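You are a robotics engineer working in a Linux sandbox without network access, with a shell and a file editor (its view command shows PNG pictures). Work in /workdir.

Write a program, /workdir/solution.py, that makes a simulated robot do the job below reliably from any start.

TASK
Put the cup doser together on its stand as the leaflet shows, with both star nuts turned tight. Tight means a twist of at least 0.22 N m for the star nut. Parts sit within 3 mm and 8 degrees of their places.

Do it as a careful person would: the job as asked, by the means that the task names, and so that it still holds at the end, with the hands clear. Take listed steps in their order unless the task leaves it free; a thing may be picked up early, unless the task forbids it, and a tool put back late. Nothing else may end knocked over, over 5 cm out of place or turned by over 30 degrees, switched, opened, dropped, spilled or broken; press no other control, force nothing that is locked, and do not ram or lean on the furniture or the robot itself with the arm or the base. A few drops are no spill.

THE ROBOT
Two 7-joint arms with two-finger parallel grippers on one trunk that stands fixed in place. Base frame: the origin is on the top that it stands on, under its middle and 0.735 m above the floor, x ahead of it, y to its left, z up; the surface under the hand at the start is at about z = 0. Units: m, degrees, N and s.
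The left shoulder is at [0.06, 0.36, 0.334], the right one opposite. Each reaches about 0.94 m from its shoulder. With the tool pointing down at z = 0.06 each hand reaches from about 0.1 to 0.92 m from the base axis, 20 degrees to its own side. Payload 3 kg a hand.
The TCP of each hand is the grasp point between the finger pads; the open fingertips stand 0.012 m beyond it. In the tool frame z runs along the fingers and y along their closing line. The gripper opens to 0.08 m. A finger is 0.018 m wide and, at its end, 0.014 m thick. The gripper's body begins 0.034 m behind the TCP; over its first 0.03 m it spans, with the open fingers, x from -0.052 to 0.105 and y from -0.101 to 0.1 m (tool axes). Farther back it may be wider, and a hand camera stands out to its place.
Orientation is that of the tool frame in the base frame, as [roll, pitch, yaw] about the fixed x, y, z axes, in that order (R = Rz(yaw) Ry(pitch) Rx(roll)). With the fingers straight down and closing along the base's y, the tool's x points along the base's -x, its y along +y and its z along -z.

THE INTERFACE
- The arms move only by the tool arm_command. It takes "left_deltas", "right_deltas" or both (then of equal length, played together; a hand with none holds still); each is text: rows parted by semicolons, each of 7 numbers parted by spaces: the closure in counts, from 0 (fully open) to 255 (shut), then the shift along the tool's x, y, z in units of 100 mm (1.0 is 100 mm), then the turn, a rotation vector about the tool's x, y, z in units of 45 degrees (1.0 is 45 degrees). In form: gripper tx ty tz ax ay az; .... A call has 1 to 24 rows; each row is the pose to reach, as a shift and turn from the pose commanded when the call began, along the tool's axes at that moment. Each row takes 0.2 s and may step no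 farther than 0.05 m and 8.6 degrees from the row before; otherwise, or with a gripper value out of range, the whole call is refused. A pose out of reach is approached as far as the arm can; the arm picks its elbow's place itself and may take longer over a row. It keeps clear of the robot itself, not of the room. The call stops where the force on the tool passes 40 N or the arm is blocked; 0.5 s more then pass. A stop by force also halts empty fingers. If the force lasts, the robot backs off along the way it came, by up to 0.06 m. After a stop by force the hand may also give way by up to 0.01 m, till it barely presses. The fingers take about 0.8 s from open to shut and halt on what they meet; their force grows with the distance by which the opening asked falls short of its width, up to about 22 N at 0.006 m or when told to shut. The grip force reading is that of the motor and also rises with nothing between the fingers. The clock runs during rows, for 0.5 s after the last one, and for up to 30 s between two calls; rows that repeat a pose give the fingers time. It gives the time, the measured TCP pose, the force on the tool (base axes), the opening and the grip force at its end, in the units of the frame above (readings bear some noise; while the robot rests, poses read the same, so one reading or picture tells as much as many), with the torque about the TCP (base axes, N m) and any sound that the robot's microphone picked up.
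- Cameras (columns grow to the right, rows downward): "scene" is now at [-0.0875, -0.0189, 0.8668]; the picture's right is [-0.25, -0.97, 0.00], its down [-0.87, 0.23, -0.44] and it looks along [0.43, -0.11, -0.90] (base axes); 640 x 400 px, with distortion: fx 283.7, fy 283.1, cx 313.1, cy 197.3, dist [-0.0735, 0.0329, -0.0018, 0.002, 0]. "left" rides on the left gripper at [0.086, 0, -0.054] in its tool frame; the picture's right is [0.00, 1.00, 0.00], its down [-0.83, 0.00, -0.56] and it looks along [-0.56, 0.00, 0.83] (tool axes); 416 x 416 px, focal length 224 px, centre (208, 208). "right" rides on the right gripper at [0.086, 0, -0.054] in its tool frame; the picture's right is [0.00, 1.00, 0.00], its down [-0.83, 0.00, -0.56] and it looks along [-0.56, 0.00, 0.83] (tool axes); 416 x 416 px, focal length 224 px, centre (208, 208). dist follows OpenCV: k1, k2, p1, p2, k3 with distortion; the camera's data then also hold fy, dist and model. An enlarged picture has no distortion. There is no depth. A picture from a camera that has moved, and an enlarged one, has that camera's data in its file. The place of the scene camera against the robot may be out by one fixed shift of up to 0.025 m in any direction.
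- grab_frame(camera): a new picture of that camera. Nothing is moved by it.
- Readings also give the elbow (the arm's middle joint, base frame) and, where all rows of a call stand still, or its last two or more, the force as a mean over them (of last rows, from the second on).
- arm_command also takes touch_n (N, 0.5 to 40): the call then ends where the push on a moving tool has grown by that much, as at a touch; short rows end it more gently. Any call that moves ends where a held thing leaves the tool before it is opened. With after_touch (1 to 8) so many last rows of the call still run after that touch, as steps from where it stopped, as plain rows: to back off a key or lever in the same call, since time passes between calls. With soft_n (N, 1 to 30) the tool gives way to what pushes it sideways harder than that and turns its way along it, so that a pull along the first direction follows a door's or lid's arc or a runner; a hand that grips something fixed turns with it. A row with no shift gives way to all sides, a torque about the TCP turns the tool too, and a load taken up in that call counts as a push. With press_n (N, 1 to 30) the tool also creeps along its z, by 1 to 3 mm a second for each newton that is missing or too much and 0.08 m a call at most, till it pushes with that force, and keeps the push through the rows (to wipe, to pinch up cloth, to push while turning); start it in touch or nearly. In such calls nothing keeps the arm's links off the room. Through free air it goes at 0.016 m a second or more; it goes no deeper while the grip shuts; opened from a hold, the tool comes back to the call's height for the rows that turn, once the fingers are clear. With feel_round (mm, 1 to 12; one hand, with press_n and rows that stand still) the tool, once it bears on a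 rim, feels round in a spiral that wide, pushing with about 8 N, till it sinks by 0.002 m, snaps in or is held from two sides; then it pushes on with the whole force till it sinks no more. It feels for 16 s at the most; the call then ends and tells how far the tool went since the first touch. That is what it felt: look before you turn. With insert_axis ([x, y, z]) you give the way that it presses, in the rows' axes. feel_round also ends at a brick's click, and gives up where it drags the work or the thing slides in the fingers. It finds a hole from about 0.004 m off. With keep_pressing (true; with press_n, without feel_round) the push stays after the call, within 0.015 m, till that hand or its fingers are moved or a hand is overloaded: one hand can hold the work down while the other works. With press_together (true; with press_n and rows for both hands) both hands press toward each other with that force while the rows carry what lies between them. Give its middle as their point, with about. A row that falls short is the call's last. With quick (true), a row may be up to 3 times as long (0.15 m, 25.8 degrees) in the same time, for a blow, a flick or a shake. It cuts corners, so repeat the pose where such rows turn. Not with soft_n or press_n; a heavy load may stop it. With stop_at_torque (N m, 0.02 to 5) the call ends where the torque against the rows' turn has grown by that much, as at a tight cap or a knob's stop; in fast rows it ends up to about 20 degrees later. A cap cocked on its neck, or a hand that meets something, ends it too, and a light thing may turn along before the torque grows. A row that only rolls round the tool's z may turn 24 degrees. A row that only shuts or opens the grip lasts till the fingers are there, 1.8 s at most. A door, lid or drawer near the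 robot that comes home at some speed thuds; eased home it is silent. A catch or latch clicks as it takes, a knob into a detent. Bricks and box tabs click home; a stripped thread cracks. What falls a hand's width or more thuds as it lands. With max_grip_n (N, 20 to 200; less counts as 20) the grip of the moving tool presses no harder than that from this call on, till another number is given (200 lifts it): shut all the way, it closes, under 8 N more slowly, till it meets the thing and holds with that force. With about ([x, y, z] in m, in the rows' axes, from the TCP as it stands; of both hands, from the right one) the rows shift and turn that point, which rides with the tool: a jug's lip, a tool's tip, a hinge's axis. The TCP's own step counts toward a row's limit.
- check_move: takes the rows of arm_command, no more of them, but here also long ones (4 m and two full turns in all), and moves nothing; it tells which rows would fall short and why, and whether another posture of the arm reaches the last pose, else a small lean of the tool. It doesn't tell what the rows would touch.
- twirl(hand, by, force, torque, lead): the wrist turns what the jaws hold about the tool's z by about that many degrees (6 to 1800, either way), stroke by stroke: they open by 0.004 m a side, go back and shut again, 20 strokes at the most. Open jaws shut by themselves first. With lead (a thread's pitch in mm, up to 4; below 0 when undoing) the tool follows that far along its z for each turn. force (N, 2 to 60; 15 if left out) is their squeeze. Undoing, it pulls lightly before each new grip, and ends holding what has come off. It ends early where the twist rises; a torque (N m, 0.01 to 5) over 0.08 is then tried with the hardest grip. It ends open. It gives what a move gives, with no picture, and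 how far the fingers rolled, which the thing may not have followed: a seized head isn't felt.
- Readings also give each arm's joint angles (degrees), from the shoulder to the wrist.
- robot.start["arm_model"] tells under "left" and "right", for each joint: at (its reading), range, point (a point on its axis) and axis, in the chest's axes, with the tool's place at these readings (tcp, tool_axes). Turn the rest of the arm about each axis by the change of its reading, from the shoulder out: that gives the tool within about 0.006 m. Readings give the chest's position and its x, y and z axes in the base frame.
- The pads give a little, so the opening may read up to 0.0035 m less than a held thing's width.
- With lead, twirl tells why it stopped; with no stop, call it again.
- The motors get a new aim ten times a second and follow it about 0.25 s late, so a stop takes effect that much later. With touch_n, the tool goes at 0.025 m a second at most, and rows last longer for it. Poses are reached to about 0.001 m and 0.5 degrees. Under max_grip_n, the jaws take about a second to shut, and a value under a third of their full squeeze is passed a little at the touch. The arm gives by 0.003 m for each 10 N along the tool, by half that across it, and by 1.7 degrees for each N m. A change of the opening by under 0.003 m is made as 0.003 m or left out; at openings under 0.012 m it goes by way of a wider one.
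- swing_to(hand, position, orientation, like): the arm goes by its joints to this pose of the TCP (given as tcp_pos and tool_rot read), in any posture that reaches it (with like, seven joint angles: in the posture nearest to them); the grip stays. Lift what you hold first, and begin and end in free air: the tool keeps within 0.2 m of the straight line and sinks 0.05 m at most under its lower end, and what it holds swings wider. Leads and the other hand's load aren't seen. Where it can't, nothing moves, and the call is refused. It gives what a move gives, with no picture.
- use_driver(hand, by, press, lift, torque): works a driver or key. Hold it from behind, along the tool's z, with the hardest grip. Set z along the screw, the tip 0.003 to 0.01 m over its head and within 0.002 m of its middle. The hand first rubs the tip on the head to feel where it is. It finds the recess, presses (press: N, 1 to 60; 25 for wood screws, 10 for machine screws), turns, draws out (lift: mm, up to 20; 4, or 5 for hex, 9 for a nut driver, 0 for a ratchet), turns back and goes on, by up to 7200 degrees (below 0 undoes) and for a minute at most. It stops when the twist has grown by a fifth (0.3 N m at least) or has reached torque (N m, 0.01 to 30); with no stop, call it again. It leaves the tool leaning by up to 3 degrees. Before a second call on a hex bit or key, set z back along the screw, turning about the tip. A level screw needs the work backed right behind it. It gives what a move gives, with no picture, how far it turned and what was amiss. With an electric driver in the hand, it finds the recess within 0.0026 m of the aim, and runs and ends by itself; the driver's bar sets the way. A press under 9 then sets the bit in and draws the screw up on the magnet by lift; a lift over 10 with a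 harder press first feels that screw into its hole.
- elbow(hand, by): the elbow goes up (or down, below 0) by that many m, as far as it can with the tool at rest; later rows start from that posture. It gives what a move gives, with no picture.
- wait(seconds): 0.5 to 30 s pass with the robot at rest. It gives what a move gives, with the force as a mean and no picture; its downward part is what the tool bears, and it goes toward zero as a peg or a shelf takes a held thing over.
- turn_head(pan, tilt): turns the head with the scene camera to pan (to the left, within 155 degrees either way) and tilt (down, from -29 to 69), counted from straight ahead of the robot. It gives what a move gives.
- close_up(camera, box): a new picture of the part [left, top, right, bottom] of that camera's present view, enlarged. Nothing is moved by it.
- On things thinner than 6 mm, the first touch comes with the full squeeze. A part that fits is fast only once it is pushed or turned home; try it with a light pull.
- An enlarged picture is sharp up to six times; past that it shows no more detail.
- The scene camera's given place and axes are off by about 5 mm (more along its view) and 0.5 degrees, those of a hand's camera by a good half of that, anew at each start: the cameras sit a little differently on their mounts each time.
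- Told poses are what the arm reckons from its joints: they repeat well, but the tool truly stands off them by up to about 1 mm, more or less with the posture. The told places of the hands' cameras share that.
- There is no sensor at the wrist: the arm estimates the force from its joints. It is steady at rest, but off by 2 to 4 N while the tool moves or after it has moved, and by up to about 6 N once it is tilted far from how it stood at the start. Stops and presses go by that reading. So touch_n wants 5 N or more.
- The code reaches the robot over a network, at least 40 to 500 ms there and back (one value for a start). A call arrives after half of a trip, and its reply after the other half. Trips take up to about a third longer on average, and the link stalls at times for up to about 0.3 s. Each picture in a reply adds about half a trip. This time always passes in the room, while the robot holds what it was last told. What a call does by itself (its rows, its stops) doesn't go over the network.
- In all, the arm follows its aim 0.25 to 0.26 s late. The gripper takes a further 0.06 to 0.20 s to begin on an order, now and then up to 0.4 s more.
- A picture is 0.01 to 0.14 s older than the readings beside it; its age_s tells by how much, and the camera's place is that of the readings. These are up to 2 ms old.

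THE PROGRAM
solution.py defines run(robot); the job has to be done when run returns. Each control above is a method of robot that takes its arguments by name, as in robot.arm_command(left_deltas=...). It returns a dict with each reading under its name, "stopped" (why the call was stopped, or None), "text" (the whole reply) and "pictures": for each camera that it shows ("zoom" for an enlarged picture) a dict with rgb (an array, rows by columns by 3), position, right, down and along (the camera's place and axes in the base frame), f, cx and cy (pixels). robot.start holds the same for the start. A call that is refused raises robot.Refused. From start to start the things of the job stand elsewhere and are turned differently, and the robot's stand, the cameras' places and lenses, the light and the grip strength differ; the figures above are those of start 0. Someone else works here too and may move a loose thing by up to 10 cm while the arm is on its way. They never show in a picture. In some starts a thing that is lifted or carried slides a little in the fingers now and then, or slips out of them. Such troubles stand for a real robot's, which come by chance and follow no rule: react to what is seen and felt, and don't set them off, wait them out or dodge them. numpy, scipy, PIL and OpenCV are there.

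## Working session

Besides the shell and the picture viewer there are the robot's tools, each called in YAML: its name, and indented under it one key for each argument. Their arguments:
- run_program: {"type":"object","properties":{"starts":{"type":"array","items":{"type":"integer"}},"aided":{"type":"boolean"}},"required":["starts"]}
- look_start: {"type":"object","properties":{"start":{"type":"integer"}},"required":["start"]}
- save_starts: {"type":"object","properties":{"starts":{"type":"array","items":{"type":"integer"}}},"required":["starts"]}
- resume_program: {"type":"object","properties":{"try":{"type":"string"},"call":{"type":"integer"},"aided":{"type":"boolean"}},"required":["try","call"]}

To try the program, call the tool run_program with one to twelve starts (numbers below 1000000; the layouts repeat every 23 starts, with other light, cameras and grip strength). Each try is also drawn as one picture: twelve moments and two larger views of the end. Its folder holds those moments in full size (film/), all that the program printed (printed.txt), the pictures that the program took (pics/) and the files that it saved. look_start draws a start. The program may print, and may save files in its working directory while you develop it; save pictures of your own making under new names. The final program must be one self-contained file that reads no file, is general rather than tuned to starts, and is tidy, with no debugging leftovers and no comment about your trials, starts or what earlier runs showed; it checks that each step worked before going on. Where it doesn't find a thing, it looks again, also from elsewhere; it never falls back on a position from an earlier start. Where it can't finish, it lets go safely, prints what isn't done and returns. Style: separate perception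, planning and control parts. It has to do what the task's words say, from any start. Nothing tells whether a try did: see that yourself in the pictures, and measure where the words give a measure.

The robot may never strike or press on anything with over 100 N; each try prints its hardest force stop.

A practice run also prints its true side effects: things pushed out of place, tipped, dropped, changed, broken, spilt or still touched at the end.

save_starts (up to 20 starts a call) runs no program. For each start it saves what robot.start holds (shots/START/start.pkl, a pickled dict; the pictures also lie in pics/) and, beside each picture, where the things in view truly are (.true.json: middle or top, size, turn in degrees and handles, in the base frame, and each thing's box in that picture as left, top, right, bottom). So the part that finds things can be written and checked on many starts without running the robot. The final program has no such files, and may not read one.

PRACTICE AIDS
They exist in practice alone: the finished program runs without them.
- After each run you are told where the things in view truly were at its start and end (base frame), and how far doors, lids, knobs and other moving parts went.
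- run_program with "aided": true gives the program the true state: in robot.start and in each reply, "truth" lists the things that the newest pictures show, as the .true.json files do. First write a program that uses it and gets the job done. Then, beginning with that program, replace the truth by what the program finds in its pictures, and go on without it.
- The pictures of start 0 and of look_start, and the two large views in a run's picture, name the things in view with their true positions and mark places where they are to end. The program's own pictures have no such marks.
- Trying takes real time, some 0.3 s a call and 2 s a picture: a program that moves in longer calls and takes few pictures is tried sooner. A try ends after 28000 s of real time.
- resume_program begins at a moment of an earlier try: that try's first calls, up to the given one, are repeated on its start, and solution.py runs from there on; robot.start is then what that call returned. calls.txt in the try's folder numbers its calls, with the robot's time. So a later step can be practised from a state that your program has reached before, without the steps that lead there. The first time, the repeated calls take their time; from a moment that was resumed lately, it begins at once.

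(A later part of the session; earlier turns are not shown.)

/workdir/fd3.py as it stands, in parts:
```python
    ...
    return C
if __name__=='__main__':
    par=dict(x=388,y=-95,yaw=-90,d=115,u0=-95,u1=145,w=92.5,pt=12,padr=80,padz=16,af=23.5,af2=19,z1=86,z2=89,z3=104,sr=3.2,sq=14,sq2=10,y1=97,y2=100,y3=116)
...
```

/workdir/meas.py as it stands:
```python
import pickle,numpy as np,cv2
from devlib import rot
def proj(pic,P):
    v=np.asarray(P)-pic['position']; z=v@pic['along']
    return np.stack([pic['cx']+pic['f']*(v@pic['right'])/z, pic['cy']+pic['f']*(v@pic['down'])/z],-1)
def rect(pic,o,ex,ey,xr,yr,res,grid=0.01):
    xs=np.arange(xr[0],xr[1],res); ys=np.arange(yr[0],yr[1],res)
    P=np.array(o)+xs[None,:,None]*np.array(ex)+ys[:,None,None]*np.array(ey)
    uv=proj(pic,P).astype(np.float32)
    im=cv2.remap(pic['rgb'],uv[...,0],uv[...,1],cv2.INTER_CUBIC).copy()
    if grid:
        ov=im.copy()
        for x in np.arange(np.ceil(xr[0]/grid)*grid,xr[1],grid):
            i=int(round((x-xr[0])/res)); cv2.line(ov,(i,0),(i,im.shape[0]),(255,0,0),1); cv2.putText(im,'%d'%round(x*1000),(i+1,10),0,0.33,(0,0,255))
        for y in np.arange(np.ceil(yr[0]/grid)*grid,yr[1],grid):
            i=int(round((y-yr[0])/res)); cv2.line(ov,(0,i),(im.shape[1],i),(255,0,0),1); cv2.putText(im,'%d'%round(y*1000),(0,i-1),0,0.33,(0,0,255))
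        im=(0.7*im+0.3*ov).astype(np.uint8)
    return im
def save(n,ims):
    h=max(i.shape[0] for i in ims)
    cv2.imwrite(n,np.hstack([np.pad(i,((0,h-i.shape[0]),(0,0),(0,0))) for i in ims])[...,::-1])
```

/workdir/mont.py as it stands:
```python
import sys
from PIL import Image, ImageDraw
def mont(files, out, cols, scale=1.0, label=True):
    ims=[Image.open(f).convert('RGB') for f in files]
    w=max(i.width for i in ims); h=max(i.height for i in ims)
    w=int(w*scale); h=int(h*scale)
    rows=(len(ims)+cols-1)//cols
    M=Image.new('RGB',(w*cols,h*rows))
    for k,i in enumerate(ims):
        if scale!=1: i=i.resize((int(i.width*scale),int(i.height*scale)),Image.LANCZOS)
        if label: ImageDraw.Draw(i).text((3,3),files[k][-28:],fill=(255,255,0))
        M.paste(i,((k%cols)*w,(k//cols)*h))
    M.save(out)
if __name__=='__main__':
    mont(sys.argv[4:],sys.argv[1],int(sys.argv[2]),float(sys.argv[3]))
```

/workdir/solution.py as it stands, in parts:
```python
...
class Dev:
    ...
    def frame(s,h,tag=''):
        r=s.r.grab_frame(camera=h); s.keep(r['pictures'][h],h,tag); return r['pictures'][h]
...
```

View /workdir/v/a.png

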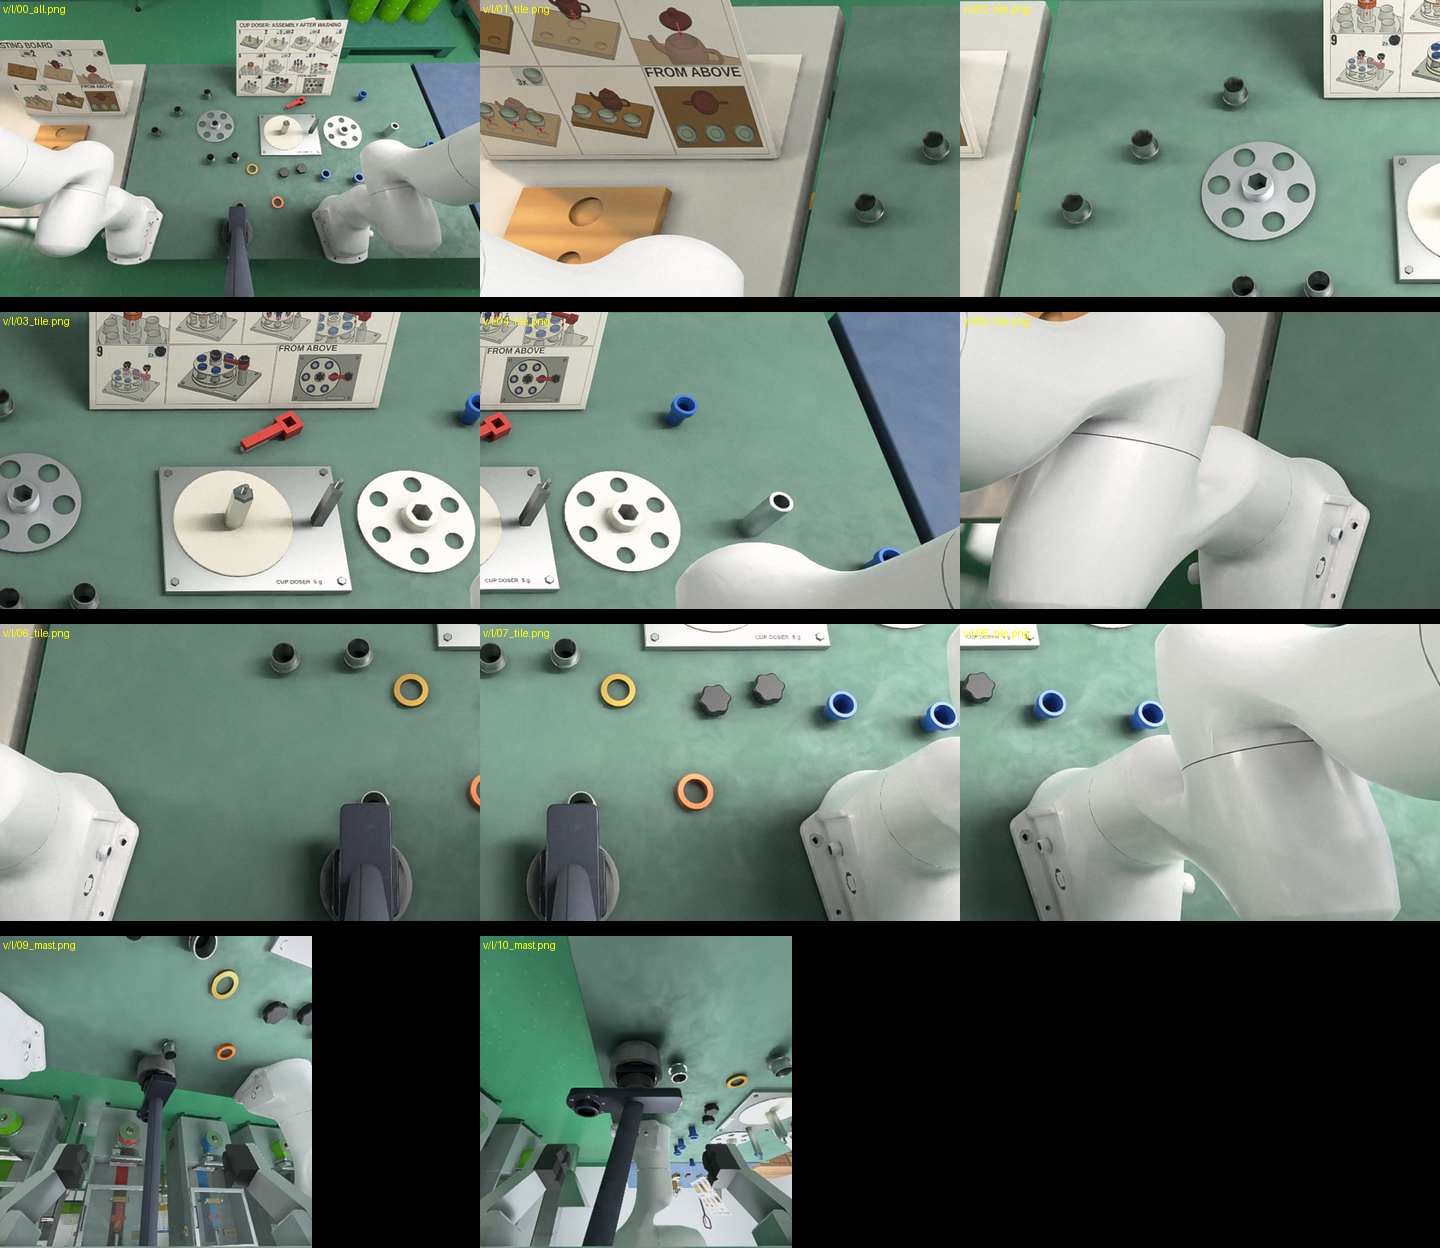

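```bash
cd /workdir; python3 - <<'EOF'
from meas import *
L=pickle.load(open('runs/007_start10/log.pkl','rb'))
B=pickle.load(open('runs/006_start8/log.pkl','rb'))
a=rect(L[10]['pic'],[0,0.028,0],[1,0,0],[0,0,-1],(-0.14,0.14),(-0.26,0.02),0.0006,0.02)
b=rect(L[9]['pic'],[0,0,0.1],[0,-1,0],[-1,0,0],(-0.12,0.12),(-0.14,0.14),0.0006,0.02)
c=rect(L[9]['pic'],[0,0,0.0],[0,-1,0],[-1,0,0],(0.18,0.42),(-0.16,0.12),0.0006,0.02)
save('v/a.png',[a,b,c])
def ray(pic,u,v):
    d=pic['along']+pic['right']*(u-pic['cx'])/pic['f']+pic['down']*(v-pic['cy'])/pic['f']; return pic['position'],d/np.linalg.norm(d)
def tri(obs):
    M=np.zeros((3,3));b=np.zeros(3)
    for pic,u,v in obs:
        o,d=ray(pic,u,v); P=np.eye(3)-np.outer(d,d); M+=P; b+=P@o
    return np.linalg.solve(M,b).round(4)
print('bl',tri([(B[24]['pic'],1001-832,928-832),(B[25]['pic'],291,1323-1248)]))
print('br',tri([(B[24]['pic'],1017-832,1036-832),(B[25]['pic'],137,1438-1248)]))
print('tl',tri([(B[24]['pic'],1098-832,1093-832),(B[25]['pic'],392,1507-1248)]))
print('tr',tri([(B[24]['pic'],1071-832,1103-832),(B[25]['pic'],170,1553-1248)]))
o,d=ray(B[24]['pic'],1110-832,928-832); print('back',o-d*o[2]/d[2])
EOF
python3 mont.py v/b.png 4 0.55 $(for s in 0 1 2 3 4 5 6 7 8 9 10 11; do ls runs/007_start$s/pics/*zoom.png | head -1; done)
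```

```text
bl [0.5935 0.1274 0.0024]
br [ 0.5849 -0.2579  0.0415]
tl [0.73   0.1392 0.2748]
tr [ 0.76   -0.3062  0.2532]
back [0.77972562 0.12522789 0.        ]
```

View /workdir/v/a.png

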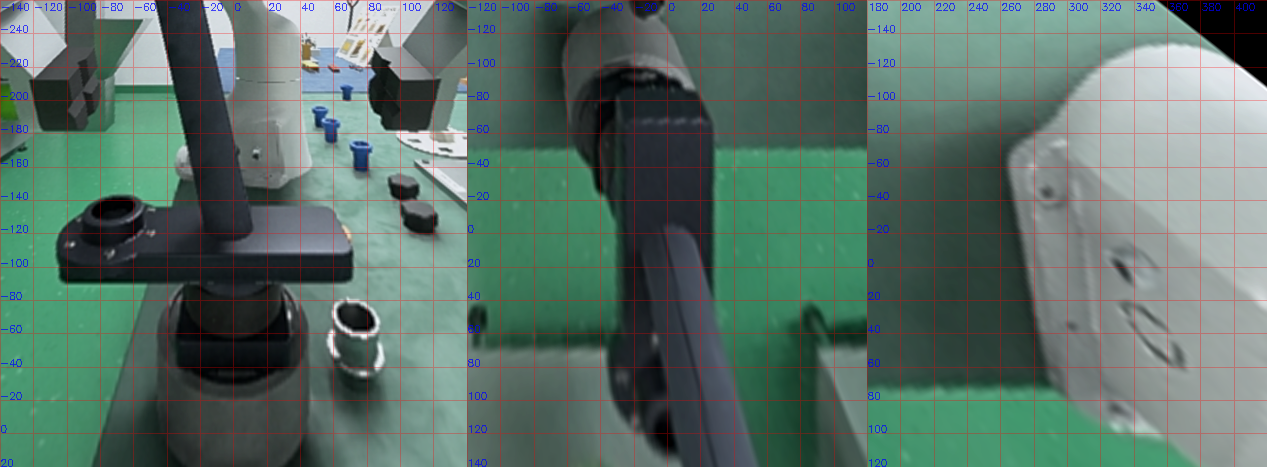

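View /workdir/v/b.png

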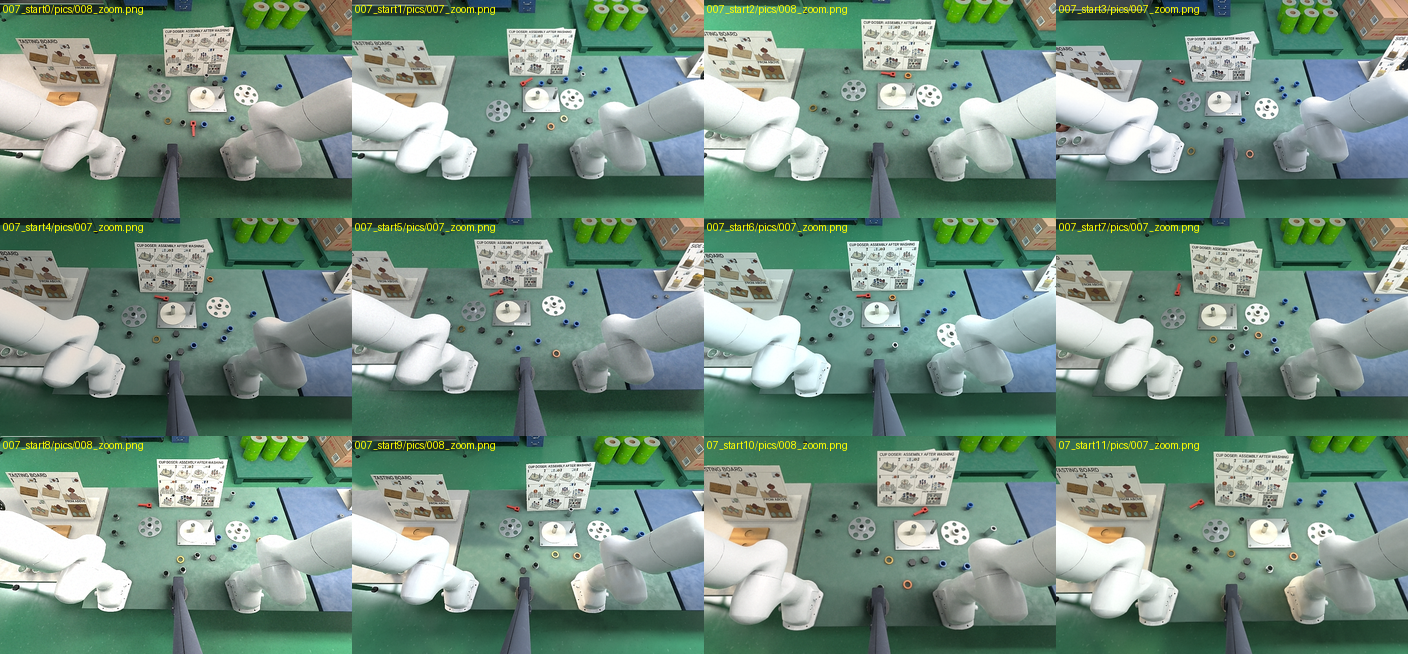

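```bash
cd /workdir; mkdir -p src
cat > src/p1_geometry.py <<'EOF'
"""Assembles the cup doser on its stand, in the order of the leaflet.

Sections: geometry (poses and measured shapes), perception (edge models matched to
pictures), planning (reach and clearance), control (the arms) and the job itself.
Lengths are in metres and angles in degrees, except that shapes are given in millimetres.
"""
import itertools
from dataclasses import dataclass

import cv2
import numpy as np
from scipy.optimize import least_squares
from scipy.spatial import cKDTree
from scipy.spatial.transform import Rotation

MM = 0.001


# --------------------------------------------------------------------------------------
# Geometry
# --------------------------------------------------------------------------------------

def make_pose(position=(0, 0, 0), rotation=np.eye(3)):
    pose = np.eye(4)
    pose[:3, :3], pose[:3, 3] = rotation, position
    return pose


def shift(x=0.0, y=0.0, z=0.0):
    return make_pose((x, y, z))


def spin(rotation_vector):
    return Rotation.from_rotvec(rotation_vector, degrees=True).as_matrix()


def turn(x=0.0, y=0.0, z=0.0):
    return make_pose(rotation=spin([x, y, z]))


def rotation_vector(pose):
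    return Rotation.from_matrix(pose[:3, :3]).as_rotvec(degrees=True)


def inverse(pose):
    return make_pose(-pose[:3, :3].T @ pose[:3, 3], pose[:3, :3].T)


def apply(pose, points):
    return np.asarray(points) @ pose[:3, :3].T + pose[:3, 3]


def heading(pose):
    return np.degrees(np.arctan2(pose[1, 0], pose[0, 0]))


def lean(pose):
    """Angle between a pose's z axis and the vertical."""
    return np.degrees(np.arccos(np.clip(pose[2, 2], -1, 1)))


def apart(a, b):
    """Distance and angle between two poses."""
    return np.linalg.norm(a[:3, 3] - b[:3, 3]), np.linalg.norm(rotation_vector(inverse(a) @ b))


def between(a, b, step, angle):
    """Evenly spaced poses after a, up to and including b."""
    distance, degrees = apart(a, b)
    count = int(np.ceil(max(distance / step, degrees / angle, 1e-6)))
    axis = rotation_vector(inverse(a) @ b)
    return [make_pose(a[:3, 3] + (b[:3, 3] - a[:3, 3]) * s, a[:3, :3] @ spin(axis * s))
            for s in np.arange(1, count + 1) / count]


def unit(degrees):
    angle = np.radians(degrees)
    return np.stack([np.cos(angle), np.sin(angle)], -1)


def at_height(points, z):
    return np.c_[points, np.broadcast_to(z, len(points))]


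def slab_span(start, direction, half):
    """Where lines enter and leave the slab |s| < half."""
    direction = np.where(np.abs(direction) < 1e-9, 1e-9, direction)
    a, b = (-half - start) / direction, (half - start) / direction
    return np.minimum(a, b), np.maximum(a, b)


class Circle:
    def __init__(self, radius, centre=(0, 0)):
        self.radius, self.centre = radius * MM, np.array(centre) * MM

    def loop(self, spacing):
        """Points along the outline and its directions there."""
        angles = np.linspace(0, 360, max(10, int(2 * np.pi * self.radius / spacing)), endpoint=False)
        return self.centre + self.radius * unit(angles), unit(angles + 90)

    def extremes(self, eye):
        """The places of the upright edges that are seen from an eye."""
        offset = eye[:2] - self.centre
        if np.hypot(*offset) <= self.radius:
            return np.zeros((0, 2))
        spread = np.arccos(self.radius / np.hypot(*offset)) * np.array([1, -1])
        return self.centre + self.radius * unit(np.degrees(np.arctan2(offset[1], offset[0]) + spread))

    def span(self, start, direction, grow):
        start = start - self.centre
        a, b = (direction ** 2).sum(1) + 1e-14, (start * direction).sum(1)
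        root = np.sqrt(np.maximum(b * b - a * ((start ** 2).sum(1) - (self.radius + grow) ** 2), 0))
        return (-b - root) / a, (-b + root) / a

    def distance(self, points):
        return np.hypot(points[:, 0] - self.centre[0], points[:, 1] - self.centre[1]) - self.radius


class Polygon:
    """A convex outline with pairs of parallel sides; the first pair faces along x."""

    def __init__(self, widths, centre=(0, 0)):
        self.halves, self.centre = np.array(widths) * MM / 2, np.array(centre) * MM
        sides = unit(np.arange(2 * len(widths)) * 180 / len(widths))
        self.normals, halves = sides[:len(widths)], np.tile(self.halves, 2)
        self.corners = self.centre + [np.linalg.solve(sides[[i - 1, i]], halves[[i - 1, i]])
                                      for i in range(len(sides))]

    def loop(self, spacing):
        points, directions = [], []
        for a, b in zip(self.corners, np.roll(self.corners, -1, 0)):
            count = max(2, int(np.hypot(*(b - a)) / spacing))
            points.append(a + np.outer((np.arange(count) + 0.5) / count, b - a))
            directions.append(np.tile((b - a) / np.hypot(*(b - a)), (count, 1)))
        return np.vstack(points), np.vstack(directions)

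    def extremes(self, eye):
        return self.corners

    def span(self, start, direction, grow):
        enter, leave = slab_span((start - self.centre) @ self.normals.T, direction @ self.normals.T,
                                 self.halves + grow)
        return enter.max(1), leave.min(1)

    def distance(self, points):
        return (np.abs((points[:, :2] - self.centre) @ self.normals.T) - self.halves).max(1)


def rectangle(x0, x1, y0, y1):
    return Polygon((abs(x1 - x0), abs(y1 - y0)), ((x0 + x1) / 2, (y0 + y1) / 2))


def hexagon(width):
    return Polygon((width,) * 3)


def star(radius, depth, z):
    """Edge points and directions of a six-lobed outline with a lobe along x."""
    angles = np.arange(0, 360, 5.0)
    points = unit(angles) * (radius + depth * np.cos(np.radians(6 * angles)))[:, None] * MM
    directions = np.roll(points, -1, 0) - np.roll(points, 1, 0)
    return at_height(points, z * MM), at_height(directions / np.hypot(*directions.T)[:, None], 0)


class Block:
    """An upright prism with holes through it. `edges` names those that show in pictures."""

    def __init__(self, outline, bottom, top, holes=(), edges='top bottom sides', spacing=1.5):
        self.outline, self.holes, self.edges = outline, holes, edges
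        self.bottom, self.top, self.spacing = bottom * MM, top * MM, spacing * MM

    def loops(self):
        for outline in (self.outline, *self.holes):
            points, directions = outline.loop(self.spacing)
            for name, z in (('top', self.top), ('bottom', self.bottom)):
                if name in self.edges:
                    yield at_height(points, z), at_height(directions, 0)

    def sides(self, eye):
        heights = np.arange(self.bottom + self.spacing, self.top - self.spacing / 2, self.spacing)
        for place in self.outline.extremes(eye) if 'sides' in self.edges else ():
            yield at_height(np.tile(place, (len(heights), 1)), heights), np.tile([0, 0, 1.0], (len(heights), 1))

    def hides(self, points, sight, grow):
        enter, leave = slab_span(points[:, 2] - (self.top + self.bottom) / 2, sight[:, 2],
                                 (self.top - self.bottom) / 2 + grow)
        near, far = self.outline.span(points[:, :2], sight[:, :2], grow)
        enter, leave = np.maximum(np.maximum(enter, near), 0), np.minimum(np.minimum(leave, far), 1)
        hidden = enter < leave
        for hole in self.holes if hidden.any() else ():
            near, far = hole.span(points[:, :2], sight[:, :2], -grow)
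            hidden &= (near > enter) | (far < leave)
        return hidden

    def distance(self, points):
        return np.maximum(self.outline.distance(points),
                          np.maximum(points[:, 2] - self.top, self.bottom - points[:, 2]))

    def surface(self):
        spacing = max(4 * MM, 1.5 * self.spacing)
        rim = np.vstack([self.outline.loop(spacing)[0], getattr(self.outline, 'corners', np.zeros((0, 2)))])
        levels = np.linspace(self.bottom, self.top, int((self.top - self.bottom) / (1.5 * spacing)) + 2)
        face = np.array(list(itertools.product(*(np.arange(a, b, 1.5 * spacing)
                                                 for a, b in zip(rim.min(0), rim.max(0))))))
        return np.vstack([at_height(rim, z) for z in levels]
                         + [at_height(face[self.outline.distance(face) < 0], self.top)])


class Shape:
    """A rigid body made of blocks, with the edges by which it is recognised."""

    def __init__(self, *blocks, loops=()):
        self.blocks = blocks
        self.loops = [loop for block in blocks for loop in block.loops()] + list(loops)
        self.surface = np.vstack([block.surface() for block in blocks])
        self.height = self.surface[:, 2].max()
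        self.middle = (self.surface.min(0) + self.surface.max(0)) / 2
        self.radius = np.linalg.norm(self.surface - self.middle, axis=1).max()

    def edges(self, eye):
        lines = self.loops + [side for block in self.blocks for side in block.sides(eye)]
        return np.vstack([points for points, _ in lines]), np.vstack([along for _, along in lines])

    def hides(self, points, eye, grow):
        """Which of the points this shape, thickened by `grow`, hides from the eye."""
        return np.any([block.hides(points, eye - points, grow) for block in self.blocks], axis=0)

    def distance(self, points):
        return np.min([block.distance(points) for block in self.blocks], axis=0)


def tube(inner, outer, bottom, top, **options):
    return Block(Circle(outer), bottom, top, [Circle(inner)], **options)


def box(x0, x1, y0, y1, bottom, top, edges='', **options):
    return Block(rectangle(x0, x1, y0, y1), bottom, top, edges=edges, **options)


def disc(hole_radius, hub_radius):
    holes = [Circle(hole_radius, HOLE_CIRCLE / MM * unit(60 * i)) for i in range(6)]
    return Shape(Block(Circle(77.7), 0, 6, holes, edges='top', spacing=3),
                 Block(Circle(hub_radius), 6, 26, [hexagon(24.3)], edges='top sides', spacing=2))


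def hand_shape(opening):
    """The gripper with its camera, in the tool frame."""
    half = opening / MM / 2
    fingers = [box(-wide, wide, side * (half + inner), side * (half + outer), back, front)
               for side in (1, -1)
               for wide, inner, outer, back, front in ((9, 0, 14.5, -6, 12), (10, 6, 21, -14, -6),
                                                       (10.5, 11, 26.5, -34, -14))]
    return Shape(*fingers, box(-22, 22, -103, 103, -118, -34, spacing=8), box(-53, -22, -17, 17, -81, -43),
                 box(69, 106, -14, 14, -83, -46), box(22, 69, -8, 8, -98, -70),
                 Block(Circle(47), -290, -95, edges='', spacing=12),
                 box(-35, 35, 0, 90, -162, -118, spacing=12))


HOLE_CIRCLE = 55 * MM
POST = 112 * MM
SHAFT_TOP, POST_TOP, STUD = 91 * MM, 103 * MM, 16 * MM

# The stand's origin is under the shaft, and its x axis points at the post.
STAND = Shape(box(-95, 144.5, -99, 88, 0, 12, edges='top', spacing=4),
              Block(Circle(79.8), 12, 16, edges='top', spacing=3),
              Block(hexagon(24), 16, 87.5, spacing=2), Block(hexagon(19), 87.5, 91, edges='top'),
              Block(Circle(3.9), 91, 107, edges='sides'),
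              Block(Polygon((14, 14), (112, 0)), 12, 100, spacing=2),
              Block(Polygon((10, 10), (112, 0)), 100, 103, edges='top'),
              Block(Circle(3.9, (112, 0)), 103, 119, edges='sides'))

# The leaflet's origin is the middle of its lower edge; its z axis is the printed side.
LEAFLET = Shape(box(0, 305, -210, 210, -4, 0, edges='top', spacing=6))
LEAFLET_SLOPE = turn(y=-63.5)
LEAFLET_PROP = Shape(*(box(0.5 * z, 190 - 0.3 * z, -210, 210, z - 25, z, spacing=10) for z in range(25, 226, 25)))

TRUNK = Shape(Block(Circle(48), 0, 92, edges='', spacing=4), box(-108, 71, -30, 30, 90, 110, spacing=3),
              *(Block(Circle(22, (-0.13 * (z - 110), 0)), z, z + 60, edges='', spacing=6) for z in range(110, 850, 60)),
              *(block for y in (-360, 360) for block in (
                  Block(Circle(73, (60, y)), 0, 240, edges='', spacing=5),
                  box(-95, 72, y - 100, y + 100, 0, 25, spacing=6), box(-95, 60, y - 80, y + 80, 25, 135, spacing=8))))


@dataclass(frozen=True, eq=False)
class Kind:
    """A kind of part. Its origin is the middle of its underside, as it is fitted."""
    name: str
    count: int
    shape: Shape
    colour: str
    symmetry: int         # how many turns about z look alike; 0 for a round part
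    width: float          # across the place where it is gripped
    overlap: float        # how far the fingertips reach down past its top
    reversible: bool = False


RING = Kind('thrust ring', 1, Shape(tube(14.5, 21.7, 0, 10)), 'brass', 0, 44 * MM, 8 * MM, True)
SLEEVE = Kind('post sleeve', 1, Shape(tube(10.25, 14.8, 0, 71, spacing=2)), 'dark', 0, 30 * MM, 14 * MM, True)
CUP_DISC = Kind('cup disc', 1, disc(15.3, 20.2), 'pale', 6, 41 * MM, 11 * MM)
CUP = Kind('dosing cup', 6, Shape(tube(13.7, 15, 0, 38.5), tube(15, 18.4, 14.5, 17)), 'dark', 0, 30 * MM, 12 * MM)
SPACER = Kind('dose spacer', 1, Shape(tube(14.5, 20.8, 0, 14)), 'orange', 0, 42 * MM, 10 * MM, True)
LINER_DISC = Kind('liner disc', 1, disc(12.3, 20.7), 'pale', 6, 42 * MM, 13 * MM)
LINER = Kind('cup liner', 6, Shape(tube(10, 12, 1, 30, edges='bottom sides'),
                                   Block(Circle(16.9), 30, 40, [Circle(13)], edges='top sides'),
                                   tube(10, 16.9, 30, 31, edges='bottom')), 'blue', 0, 34 * MM, 8 * MM)
SCRAPER = Kind('scraper', 1, Shape(Block(Polygon((29.7, 29.7)), 0, 20, [Polygon((14.7, 14.7))]),
                                   box(-78, -15, -7, 7, 11, 20, edges='top bottom sides', spacing=2.5),
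                                   box(-76, -33, -3, 3, 0, 11)), 'red', 1, 30 * MM, 13 * MM)
NUT = Kind('star nut', 2, Shape(Block(Circle(15), 0, 10, edges='bottom'), Block(Circle(16.5), 10, 21, edges=''),
                                loops=[star(16.3, 1.5, 22), star(17.9, 1.55, 20.5)]), 'dark', 6, 35 * MM, 9 * MM)
KINDS = (RING, SLEEVE, CUP_DISC, CUP, SPACER, LINER_DISC, LINER, SCRAPER, NUT)


@dataclass(eq=False)
class Body:
    """A shape at a pose; `kind` is given for the doser's parts."""
    shape: Shape
    pose: np.ndarray
    kind: Kind = None

    @property
    def middle(self):
        return apply(self.pose, self.shape.middle)

    @property
    def surface(self):
        return apply(self.pose, self.shape.surface)

    def moved(self, pose):
        return Body(self.shape, pose, self.kind)


def part_at(kind, pose):
    return Body(kind.shape, pose, kind)
EOF
cat > src/p2_perception.py <<'EOF'


# --------------------------------------------------------------------------------------
# Perception
# --------------------------------------------------------------------------------------

class Picture:
    """A picture without distortion, with its camera's pose in the base frame."""

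    def __init__(self, rgb, pose, focal, centre):
        self.rgb, self.pose, self.focal, self.centre = rgb, pose, focal, np.array(centre)
        self.size = np.array(rgb.shape[1::-1])
        self.smooth = cv2.GaussianBlur(rgb.astype(np.float32), (0, 0), 0.8)
        dx, dy = (cv2.Sobel(self.smooth, cv2.CV_32F, *order, scale=1 / 8) for order in ((1, 0), (0, 1)))
        energy = (dx * dx + dy * dy).sum(2)
        self.noise = max(1.0, 1.5 * np.sqrt(np.median(energy)))
        # Edge direction as a doubled angle, so that the sign of the contrast does not matter.
        self.field = (((dx * dx - dy * dy).sum(2) + 2j * (dx * dy).sum(2))
                      / (energy + (2.5 * self.noise) ** 2)).astype(np.complex64)
        self.masks = {}

    @classmethod
    def from_reply(cls, data, mount=np.eye(4)):
        axes = Rotation.from_matrix(np.c_[data['right'], data['down'], data['along']]).as_matrix()
        return cls(np.asarray(data['rgb']), make_pose(data['position'], axes) @ mount, data['f'],
                   (data['cx'] - 0.5, data['cy'] - 0.5))

    @property
    def eye(self):
        return self.pose[:3, 3]

    def seen_from(self, pose):
        return Picture(self.rgb, pose, self.focal, self.centre)

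    def reduced(self, point, pixel):
        """This picture, made coarser if a pixel covers less than `pixel` at the point."""
        scale = self.pixel_size(point) / pixel
        if scale > 0.8:
            return self
        rgb = cv2.resize(self.rgb, None, fx=scale, fy=scale, interpolation=cv2.INTER_AREA)
        return Picture(rgb, self.pose, self.focal * scale, (self.centre + 0.5) * scale - 0.5)

    def pixel_size(self, point):
        return max((point - self.eye) @ self.pose[:3, 2], 0.02) / self.focal

    def project(self, points):
        local = apply(inverse(self.pose), points)
        return self.centre + self.focal * local[..., :2] / np.maximum(local[..., 2:], 1e-3)

    def contains(self, pixels, border=2):
        return np.all((pixels > border) & (pixels < self.size - 1 - border), axis=-1)

    def on_plane(self, pixel, z):
        """Where a pixel's ray meets a level plane."""
        ray = self.pose[:3, :3] @ np.r_[(pixel - self.centre) / self.focal, 1]
        return self.eye + ray * (z - self.eye[2]) / min(ray[2], -1e-3)

    def normals(self, points, directions):
        along = self.project(points + 0.1 * MM * directions) - self.project(points)
        return np.c_[along[:, 1], -along[:, 0]] / (np.hypot(*along.T)[:, None] + 1e-12)

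    def unhidden(self, points, bodies, grow=0.5 * MM):
        free = self.contains(self.project(points))
        for body in bodies:
            if free.any():
                local = inverse(body.pose)
                free[free] = ~body.shape.hides(apply(local, points[free]), apply(local, self.eye), grow)
        return free

    def edges(self, body, others=()):
        """The edge points of a body that show, their directions, and their share of all that face the camera."""
        eye = apply(inverse(body.pose), self.eye)
        points, directions = body.shape.edges(eye)
        facing = ~body.shape.hides(points, eye, -0.3 * MM)
        points, directions = apply(body.pose, points[facing]), directions[facing] @ body.pose[:3, :3].T
        free = self.unhidden(points, others)
        return points[free], directions[free], free.mean()

    def mask(self, colour):
        if not self.masks:
            hue, saturation, value = cv2.split(cv2.cvtColor(self.smooth / 255, cv2.COLOR_RGB2HSV))
            green = (hue > 80) & (hue < 185) & (saturation > 0.12) & (value > 0.15)
            level = np.median(value[green]) if green.any() else 0.5
            strong = (saturation > 0.4) & (value > 0.12)
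            self.masks = {'red': strong & ((hue < 12) | (hue > 340)), 'orange': strong & (hue >= 10) & (hue < 35),
                          'brass': (saturation > 0.3) & (value > 0.1) & (hue >= 29) & (hue < 75),
                          'blue': strong & (hue > 195) & (hue < 250),
                          'dark': (value < 0.62 * level) & ~(strong & ~green),
                          'pale': (saturation < 0.25) & (value > 0.8 * level) & ~(green & (value < 1.2 * level))}
        return self.masks[colour]

    def colour_share(self, body, colour):
        """How much of the area that a body covers has that colour."""
        region = np.zeros(self.rgb.shape[:2], np.uint8)
        cv2.fillConvexPoly(region, self.outline(body).astype(np.int32), 1)
        return self.mask(colour)[region > 0].mean() if region.any() else 0.0

    def outline(self, body):
        return cv2.convexHull(np.clip(self.project(body.surface), -4000, 4000).astype(np.float32))


def sample(image, pixels):
    pixels = pixels.astype(np.float32)
    return cv2.remap(image, pixels[..., 0], pixels[..., 1], cv2.INTER_LINEAR, borderMode=cv2.BORDER_REPLICATE)


def edge_offsets(picture, pixels, normals, reach):
    """Offsets and strengths of the colour steps that lie across each edge point, within `reach` pixels."""
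    steps = np.arange(-reach - 1, reach + 1.01, 0.5)
    across = pixels[:, None] + normals[:, None] * steps[:, None]
    along = np.c_[-normals[:, 1], normals[:, 0]][:, None]
    rows = [sample(picture.smooth, across + k * along) for k in (-1, 0, 1)]
    profile = sum(rows) / 3
    slope = np.linalg.norm(profile[:, 2:] - profile[:, :-2], axis=2)
    drift = np.linalg.norm(rows[2] - rows[0], axis=2)[:, 2:-2] / 2
    before, here, after = slope[:, :-2], slope[:, 1:-1], slope[:, 2:]
    peak = (here >= before) & (here > after) & (here > 1.2 * picture.noise) & (drift < 0.6 * here)
    offsets = steps[2:-2] + 0.25 * (before - after) / np.minimum(before - 2 * here + after, -1e-6)
    return np.where(peak, offsets, 0), peak * here ** 2 / (here ** 2 + (3 * picture.noise) ** 2)


@dataclass
class Match:
    body: Body
    support: float    # how well the picture's edges bear out the model's, from 0 to 1
    shown: float      # the share of the model's edges that is in view


@dataclass
class Play:
    """How far a pose may be from the one expected: along and about the given axes, at a pivot."""
    along: tuple
    about: tuple
    axes: np.ndarray = None
    pivot: np.ndarray = None


def fit(picture, body, play, others=(), expected=None, reach=2 * MM):
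    """Moves a body, within its play about the expected pose, until its edges lie on the picture's."""
    expected = body.pose if expected is None else expected
    axes = np.eye(3) if play.axes is None else play.axes
    pivot = apply(inverse(expected), apply(expected, body.shape.middle) if play.pivot is None else play.pivot)
    # The last unknown is the model's scale, as blur makes outlines look a little larger or smaller.
    stiffness = 1 / np.r_[play.along, play.about, 0.1 * MM / body.shape.radius] ** 2
    pixel = picture.pixel_size(body.middle)
    tolerance, noise = max(0.9, 0.35 * MM / pixel), max(1.0, 0.4 * MM / pixel)
    pose, scale, support, shown = body.pose, 0.0, 0.0, 0.0
    for width in (max(2.5, reach / pixel), max(2.5, reach / pixel / 2), max(2, 2 * tolerance)):
        points, directions, shown = picture.edges(body.moved(pose), others)
        if len(points) < 12:
            return Match(body.moved(pose), 0.0, 0.0)
        local, normals = apply(inverse(pose), points) - pivot, picture.normals(points, directions)
        origin = picture.project(apply(pose, pivot + local * (1 + scale)))
        offsets, strengths = edge_offsets(picture, origin, normals, width)
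        for window in np.geomspace(width, max(tolerance, width / 3), 4):
            centre = apply(pose, pivot)
            arms = local @ pose[:3, :3].T * (1 + scale)
            pixels = picture.project(centre + arms)
            gaps = offsets - ((pixels - origin) * normals).sum(1)[:, None]
            weights = strengths / (1 + (gaps / window) ** 2) ** 2
            nearest = np.arange(len(gaps)), weights.argmax(1)
            gaps, weights = gaps[nearest], weights[nearest]
            depth = (centre + arms - picture.eye) @ picture.pose[:3, 2]
            gradient = (np.c_[picture.focal * normals, -((pixels - picture.centre) * normals).sum(1)]
                        @ picture.pose[:3, :3].T / depth[:, None])
            jacobian = np.c_[gradient @ axes, np.radians(np.cross(arms, gradient)) @ axes, (gradient * arms).sum(1)]
            error = np.r_[(centre - apply(expected, pivot)) @ axes, rotation_vector(pose @ inverse(expected)) @ axes, scale]
            weighted = jacobian.T * weights / noise ** 2
            step = np.linalg.solve(weighted @ jacobian + np.diag(stiffness), weighted @ gaps - stiffness * error)
            pose = make_pose(centre + axes @ step[:3], spin(axes @ step[3:6])) @ shift(*-centre) @ pose
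            scale += step[6]
        support = (strengths * np.exp(-0.5 * ((offsets - (jacobian @ step + ((pixels - origin) * normals).sum(1))[:, None])
                                              / tolerance) ** 2)).max(1).mean()
    return Match(body.moved(pose), support, shown)


def sweep(picture, body, reach, others=()):
    """Slides a body's edges over the picture by up to `reach` pixels; gives the score of each shift."""
    points, directions, _ = picture.edges(body, others)
    scores = np.zeros((2 * reach + 1,) * 2, np.float32)
    if len(points) < 12:
        return scores
    chosen = np.linspace(0, len(points) - 1, min(len(points), 110)).astype(int)
    points, normals = points[chosen], picture.normals(points[chosen], directions[chosen])
    field = np.pad(picture.field, reach)
    for (u, v), wanted in zip(np.round(picture.project(points)).astype(int), (normals @ [1, -1j]) ** 2):
        scores += (field[v:v + 2 * reach + 1, u:u + 2 * reach + 1] * np.complex64(wanted)).real
    return scores / len(points)


def best_shifts(picture, body, reach, least, others=()):
    """The level shifts of a body at which its edges match best, as (score, body) pairs."""
    scores = sweep(picture, body, reach, others)
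    peaks = np.argwhere((scores >= cv2.dilate(scores, np.ones((9, 9)))) & (scores > least))
    middle = body.middle
    return [(scores[v, u], body.moved(shift(*picture.on_plane(picture.project(middle) + (u - reach, v - reach), middle[2])
                                            - middle) @ body.pose)) for v, u in peaks]


ON_TABLE = Play((0.02, 0.02, 1.5 * MM), (0.3, 0.3, 20))


def headings(kind, step):
    return np.arange(0, 360 / kind.symmetry, step) if kind.symmetry else [0.0]


def upright_poses(kind):
    return [turn(z=angle) for angle in headings(kind, np.degrees(3.5 * MM / kind.shape.radius))]


def search(picture, kind, rests, wanted, others=(), cell=0.07):
    """Looks all over a picture for a kind of part in any of its rest poses, at places that are `wanted`."""
    reach = max(8, int(cell * picture.focal))
    colour = cv2.integral(picture.mask(kind.colour).astype(np.uint8))
    found = []
    for pixel in itertools.product(*(np.arange(reach, size + reach, 2 * reach) for size in picture.size)):
        pixel = np.minimum(pixel, picture.size - reach)
        place = picture.on_plane(pixel, kind.shape.middle[2])
        extent = kind.shape.radius / picture.pixel_size(place)
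        (u0, v0), (u1, v1) = np.clip([pixel - reach - extent / 2, pixel + reach + extent / 2], 0, picture.size).astype(int)
        coloured = colour[v1, u1] - colour[v0, u1] - colour[v1, u0] + colour[v0, u0]
        if coloured < 0.08 * extent ** 2 or not wanted(place, 1.5 * cell * np.linalg.norm(place - picture.eye)):
            continue
        for rest in rests:
            middle = apply(rest, kind.shape.middle)
            body = part_at(kind, shift(*picture.on_plane(pixel, middle[2]) - middle) @ rest)
            found += best_shifts(picture, body, reach, 0.27)
    matches, tried = [], []
    for _, body in sorted(found, key=lambda pair: -pair[0]):
        crowded = sum(np.linalg.norm(body.middle - middle) < kind.shape.radius / 2 for middle in tried) >= 3
        if not crowded and wanted(body.middle, 0) and picture.colour_share(body, kind.colour) > 0.05:
            tried.append(body.middle)
            matches.append(fit(picture, body, ON_TABLE, others))
    return matches
EOF
cat > t_det.py <<'EOF'
import sys,time,pickle,json,re
exec(open('src/p1_geometry.py').read()+open('src/p2_perception.py').read())
def draw(pic,bodies,others=(),sc=1.0,labels=None):
    im=cv2.resize(pic.rgb,None,fx=sc,fy=sc,interpolation=cv2.INTER_CUBIC) if sc!=1 else pic.rgb.copy()
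    for i,b in enumerate(bodies):
        P,_,_=pic.edges(b,others)
        for u in pic.project(P): cv2.circle(im,tuple((((u+.5)*sc-.5)*8).astype(int)),4,(255,0,255),-1,cv2.LINE_AA,3)
        if labels: cv2.putText(im,labels[i],tuple((pic.project(b.middle)*sc+[-20,-22]).astype(int)),0,0.4,(255,255,0))
    return im
def grid(n,ims,cols,sc=1):
    h=max(i.shape[0] for i in ims);w=max(i.shape[1] for i in ims)
    ims=[np.pad(i,((0,h-i.shape[0]),(0,w-i.shape[1]),(0,0))) for i in ims]
    while len(ims)%cols: ims.append(ims[0]*0)
    G=np.vstack([np.hstack(ims[i:i+cols]) for i in range(0,len(ims),cols)])
    cv2.imwrite(n,cv2.resize(G,None,fx=sc,fy=sc,interpolation=cv2.INTER_AREA)[...,::-1])
if __name__=='__main__':
    s=int(sys.argv[1])
    L=pickle.load(open(f'runs/007_start{s}/log.pkl','rb'))
    ims=[]
    for e in [L[i] for i in (2,3,4,7)]:
        pic=Picture.from_reply(e['pic']); allm=[]
        for k in KINDS:
            t=time.time(); M=search(pic,k,upright_poses(k),lambda p,r: p[0]<0.8+r)
            M.sort(key=lambda m:-m.support)
            print(k.name,round(time.time()-t,1),[(m.body.middle[:2].round(3).tolist(),round(float(m.support),2),round(float(pic.colour_share(m.body,k.colour)),2)) for m in M[:5]])
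        print()
EOF
python3 t_det.py 10
```

```text
thrust ring 0.0 []
post sleeve 0.1 [([0.239, 0.004], 0.46, 0.63), ([0.234, 0.092], 0.45, 0.71), ([0.414, 0.101], 0.43, 0.16), ([0.609, -0.1], 0.38, 0.09), ([0.677, 0.013], 0.34, 0.64)]
cup disc 0.7 [([0.405, 0.087], 0.91, 0.74), ([0.405, 0.087], 0.91, 0.74), ([0.405, 0.087], 0.91, 0.74)]
dosing cup 0.1 [([0.254, 0.004], 0.65, 0.59), ([0.248, 0.098], 0.6, 0.67), ([0.467, 0.246], 0.58, 0.55), ([0.556, 0.126], 0.56, 0.53), ([0.366, 0.327], 0.54, 0.56)]
dose spacer 0.0 []
liner disc 0.7 [([0.404, 0.087], 0.73, 0.74), ([0.404, 0.087], 0.73, 0.74), ([0.404, 0.087], 0.69, 0.74)]
cup liner 0.0 [([0.613, -0.169], 0.56, 0.15)]
scraper 0.0 []
star nut 0.4 [([0.678, -0.107], 0.41, 0.14), ([0.677, -0.106], 0.41, 0.14), ([0.475, 0.248], 0.4, 0.61), ([0.678, -0.107], 0.39, 0.14), ([0.37, 0.331], 0.39, 0.62)]

thrust ring 0.0 []
post sleeve 0.1 [([0.239, 0.004], 0.43, 0.67), ([0.362, 0.03], 0.4, 0.06), ([0.609, -0.1], 0.4, 0.1), ([0.415, 0.101], 0.38, 0.2), ([0.409, 0.05], 0.37, 0.06)]
cup disc 0.9 [([0.405, 0.087], 0.86, 0.72), ([0.405, 0.087], 0.86, 0.72), ([0.405, 0.087], 0.86, 0.72), ([0.374, -0.441], 0.61, 0.84), ([0.374, -0.441], 0.6, 0.84)]
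dosing cup 0.2 [([0.556, 0.125], 0.63, 0.57), ([0.254, 0.005], 0.58, 0.66), ([0.248, 0.098], 0.56, 0.72), ([0.38, 0.031], 0.36, 0.07), ([0.38, 0.031], 0.36, 0.07)]
dose spacer 0.0 []
liner disc 0.9 [([0.374, -0.441], 0.88, 0.85), ([0.374, -0.441], 0.88, 0.85), ([0.374, -0.441], 0.88, 0.85), ([0.405, 0.087], 0.67, 0.72), ([0.405, 0.087], 0.67, 0.72)]
cup liner 0.0 [([0.543, -0.551], 0.72, 0.87), ([0.543, -0.552], 0.71, 0.87), ([0.614, -0.165], 0.34, 0.09)]
scraper 1.1 [([0.511, -0.258], 0.78, 0.73), ([0.511, -0.258], 0.78, 0.73), ([0.511, -0.258], 0.77, 0.73), ([0.54, -0.314], 0.57, 0.44), ([0.541, -0.313], 0.57, 0.45)]
star nut 0.6 [([0.629, -0.173], 0.44, 0.07), ([0.624, -0.354], 0.42, 0.15), ([0.629, -0.172], 0.42, 0.06), ([0.622, -0.185], 0.4, 0.07), ([0.615, -0.177], 0.4, 0.06)]

thrust ring 0.0 []
post sleeve 0.1 [([0.368, -0.622], 0.56, 0.18), ([0.368, -0.622], 0.56, 0.18), ([0.355, -0.605], 0.4, 0.27), ([0.355, -0.605], 0.4, 0.27), ([0.58, -0.336], 0.34, 0.19)]
cup disc 0.9 [([0.374, -0.441], 0.6, 0.83), ([0.374, -0.441], 0.6, 0.83), ([0.371, -0.439], 0.29, 0.8)]
dosing cup 0.2 [([0.383, -0.643], 0.42, 0.15), ([0.383, -0.643], 0.42, 0.15), ([0.384, -0.643], 0.39, 0.15), ([0.547, -0.552], 0.35, 0.07), ([0.547, -0.552], 0.35, 0.07)]
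dose spacer 0.0 []
liner disc 0.8 [([0.374, -0.441], 0.88, 0.83), ([0.374, -0.441], 0.88, 0.83), ([0.374, -0.441], 0.88, 0.83)]
cup liner 0.1 [([0.543, -0.552], 0.82, 0.9), ([0.543, -0.552], 0.82, 0.89), ([0.543, -0.552], 0.82, 0.89), ([0.297, -0.761], 0.35, 0.31), ([0.297, -0.761], 0.35, 0.31)]
scraper 0.8 [([0.51, -0.258], 0.79, 0.85), ([0.51, -0.258], 0.79, 0.84), ([0.51, -0.258], 0.79, 0.84), ([0.553, -0.271], 0.69, 0.63), ([0.553, -0.271], 0.69, 0.63)]
star nut 0.6 [([0.624, -0.355], 0.43, 0.27), ([0.624, -0.353], 0.41, 0.27), ([0.607, -0.33], 0.38, 0.29), ([0.629, -0.344], 0.38, 0.27), ([0.622, -0.356], 0.37, 0.27)]

thrust ring 0.0 [([0.21, -0.062], 0.91, 0.65), ([0.083, -0.15], 0.79, 0.16)]
post sleeve 0.1 [([0.173, -0.316], 0.45, 0.19), ([-0.037, 0.03], 0.4, 1.0), ([-0.037, 0.03], 0.4, 1.0), ([0.159, -0.435], 0.4, 0.15), ([0.157, -0.43], 0.38, 0.15)]
cup disc 0.7 []
dosing cup 0.1 [([0.255, 0.004], 0.61, 0.62), ([0.248, 0.099], 0.56, 0.67), ([0.2, -0.06], 0.48, 0.15), ([0.077, -0.145], 0.44, 0.28), ([0.191, -0.178], 0.34, 0.33)]
dose spacer 0.0 [([0.082, -0.149], 0.85, 0.63)]
liner disc 0.7 []
cup liner 0.0 [([0.167, -0.449], 0.73, 0.62), ([0.181, -0.33], 0.72, 0.6), ([0.163, -0.447], 0.29, 0.62), ([0.166, -0.305], 0.29, 0.21), ([0.152, -0.42], 0.24, 0.23)]
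scraper 0.0 []
star nut 0.4 [([0.21, -0.251], 0.59, 0.2), ([0.209, -0.25], 0.58, 0.22), ([0.194, -0.181], 0.57, 0.2), ([0.209, -0.25], 0.57, 0.23), ([0.194, -0.181], 0.56, 0.21)]
```

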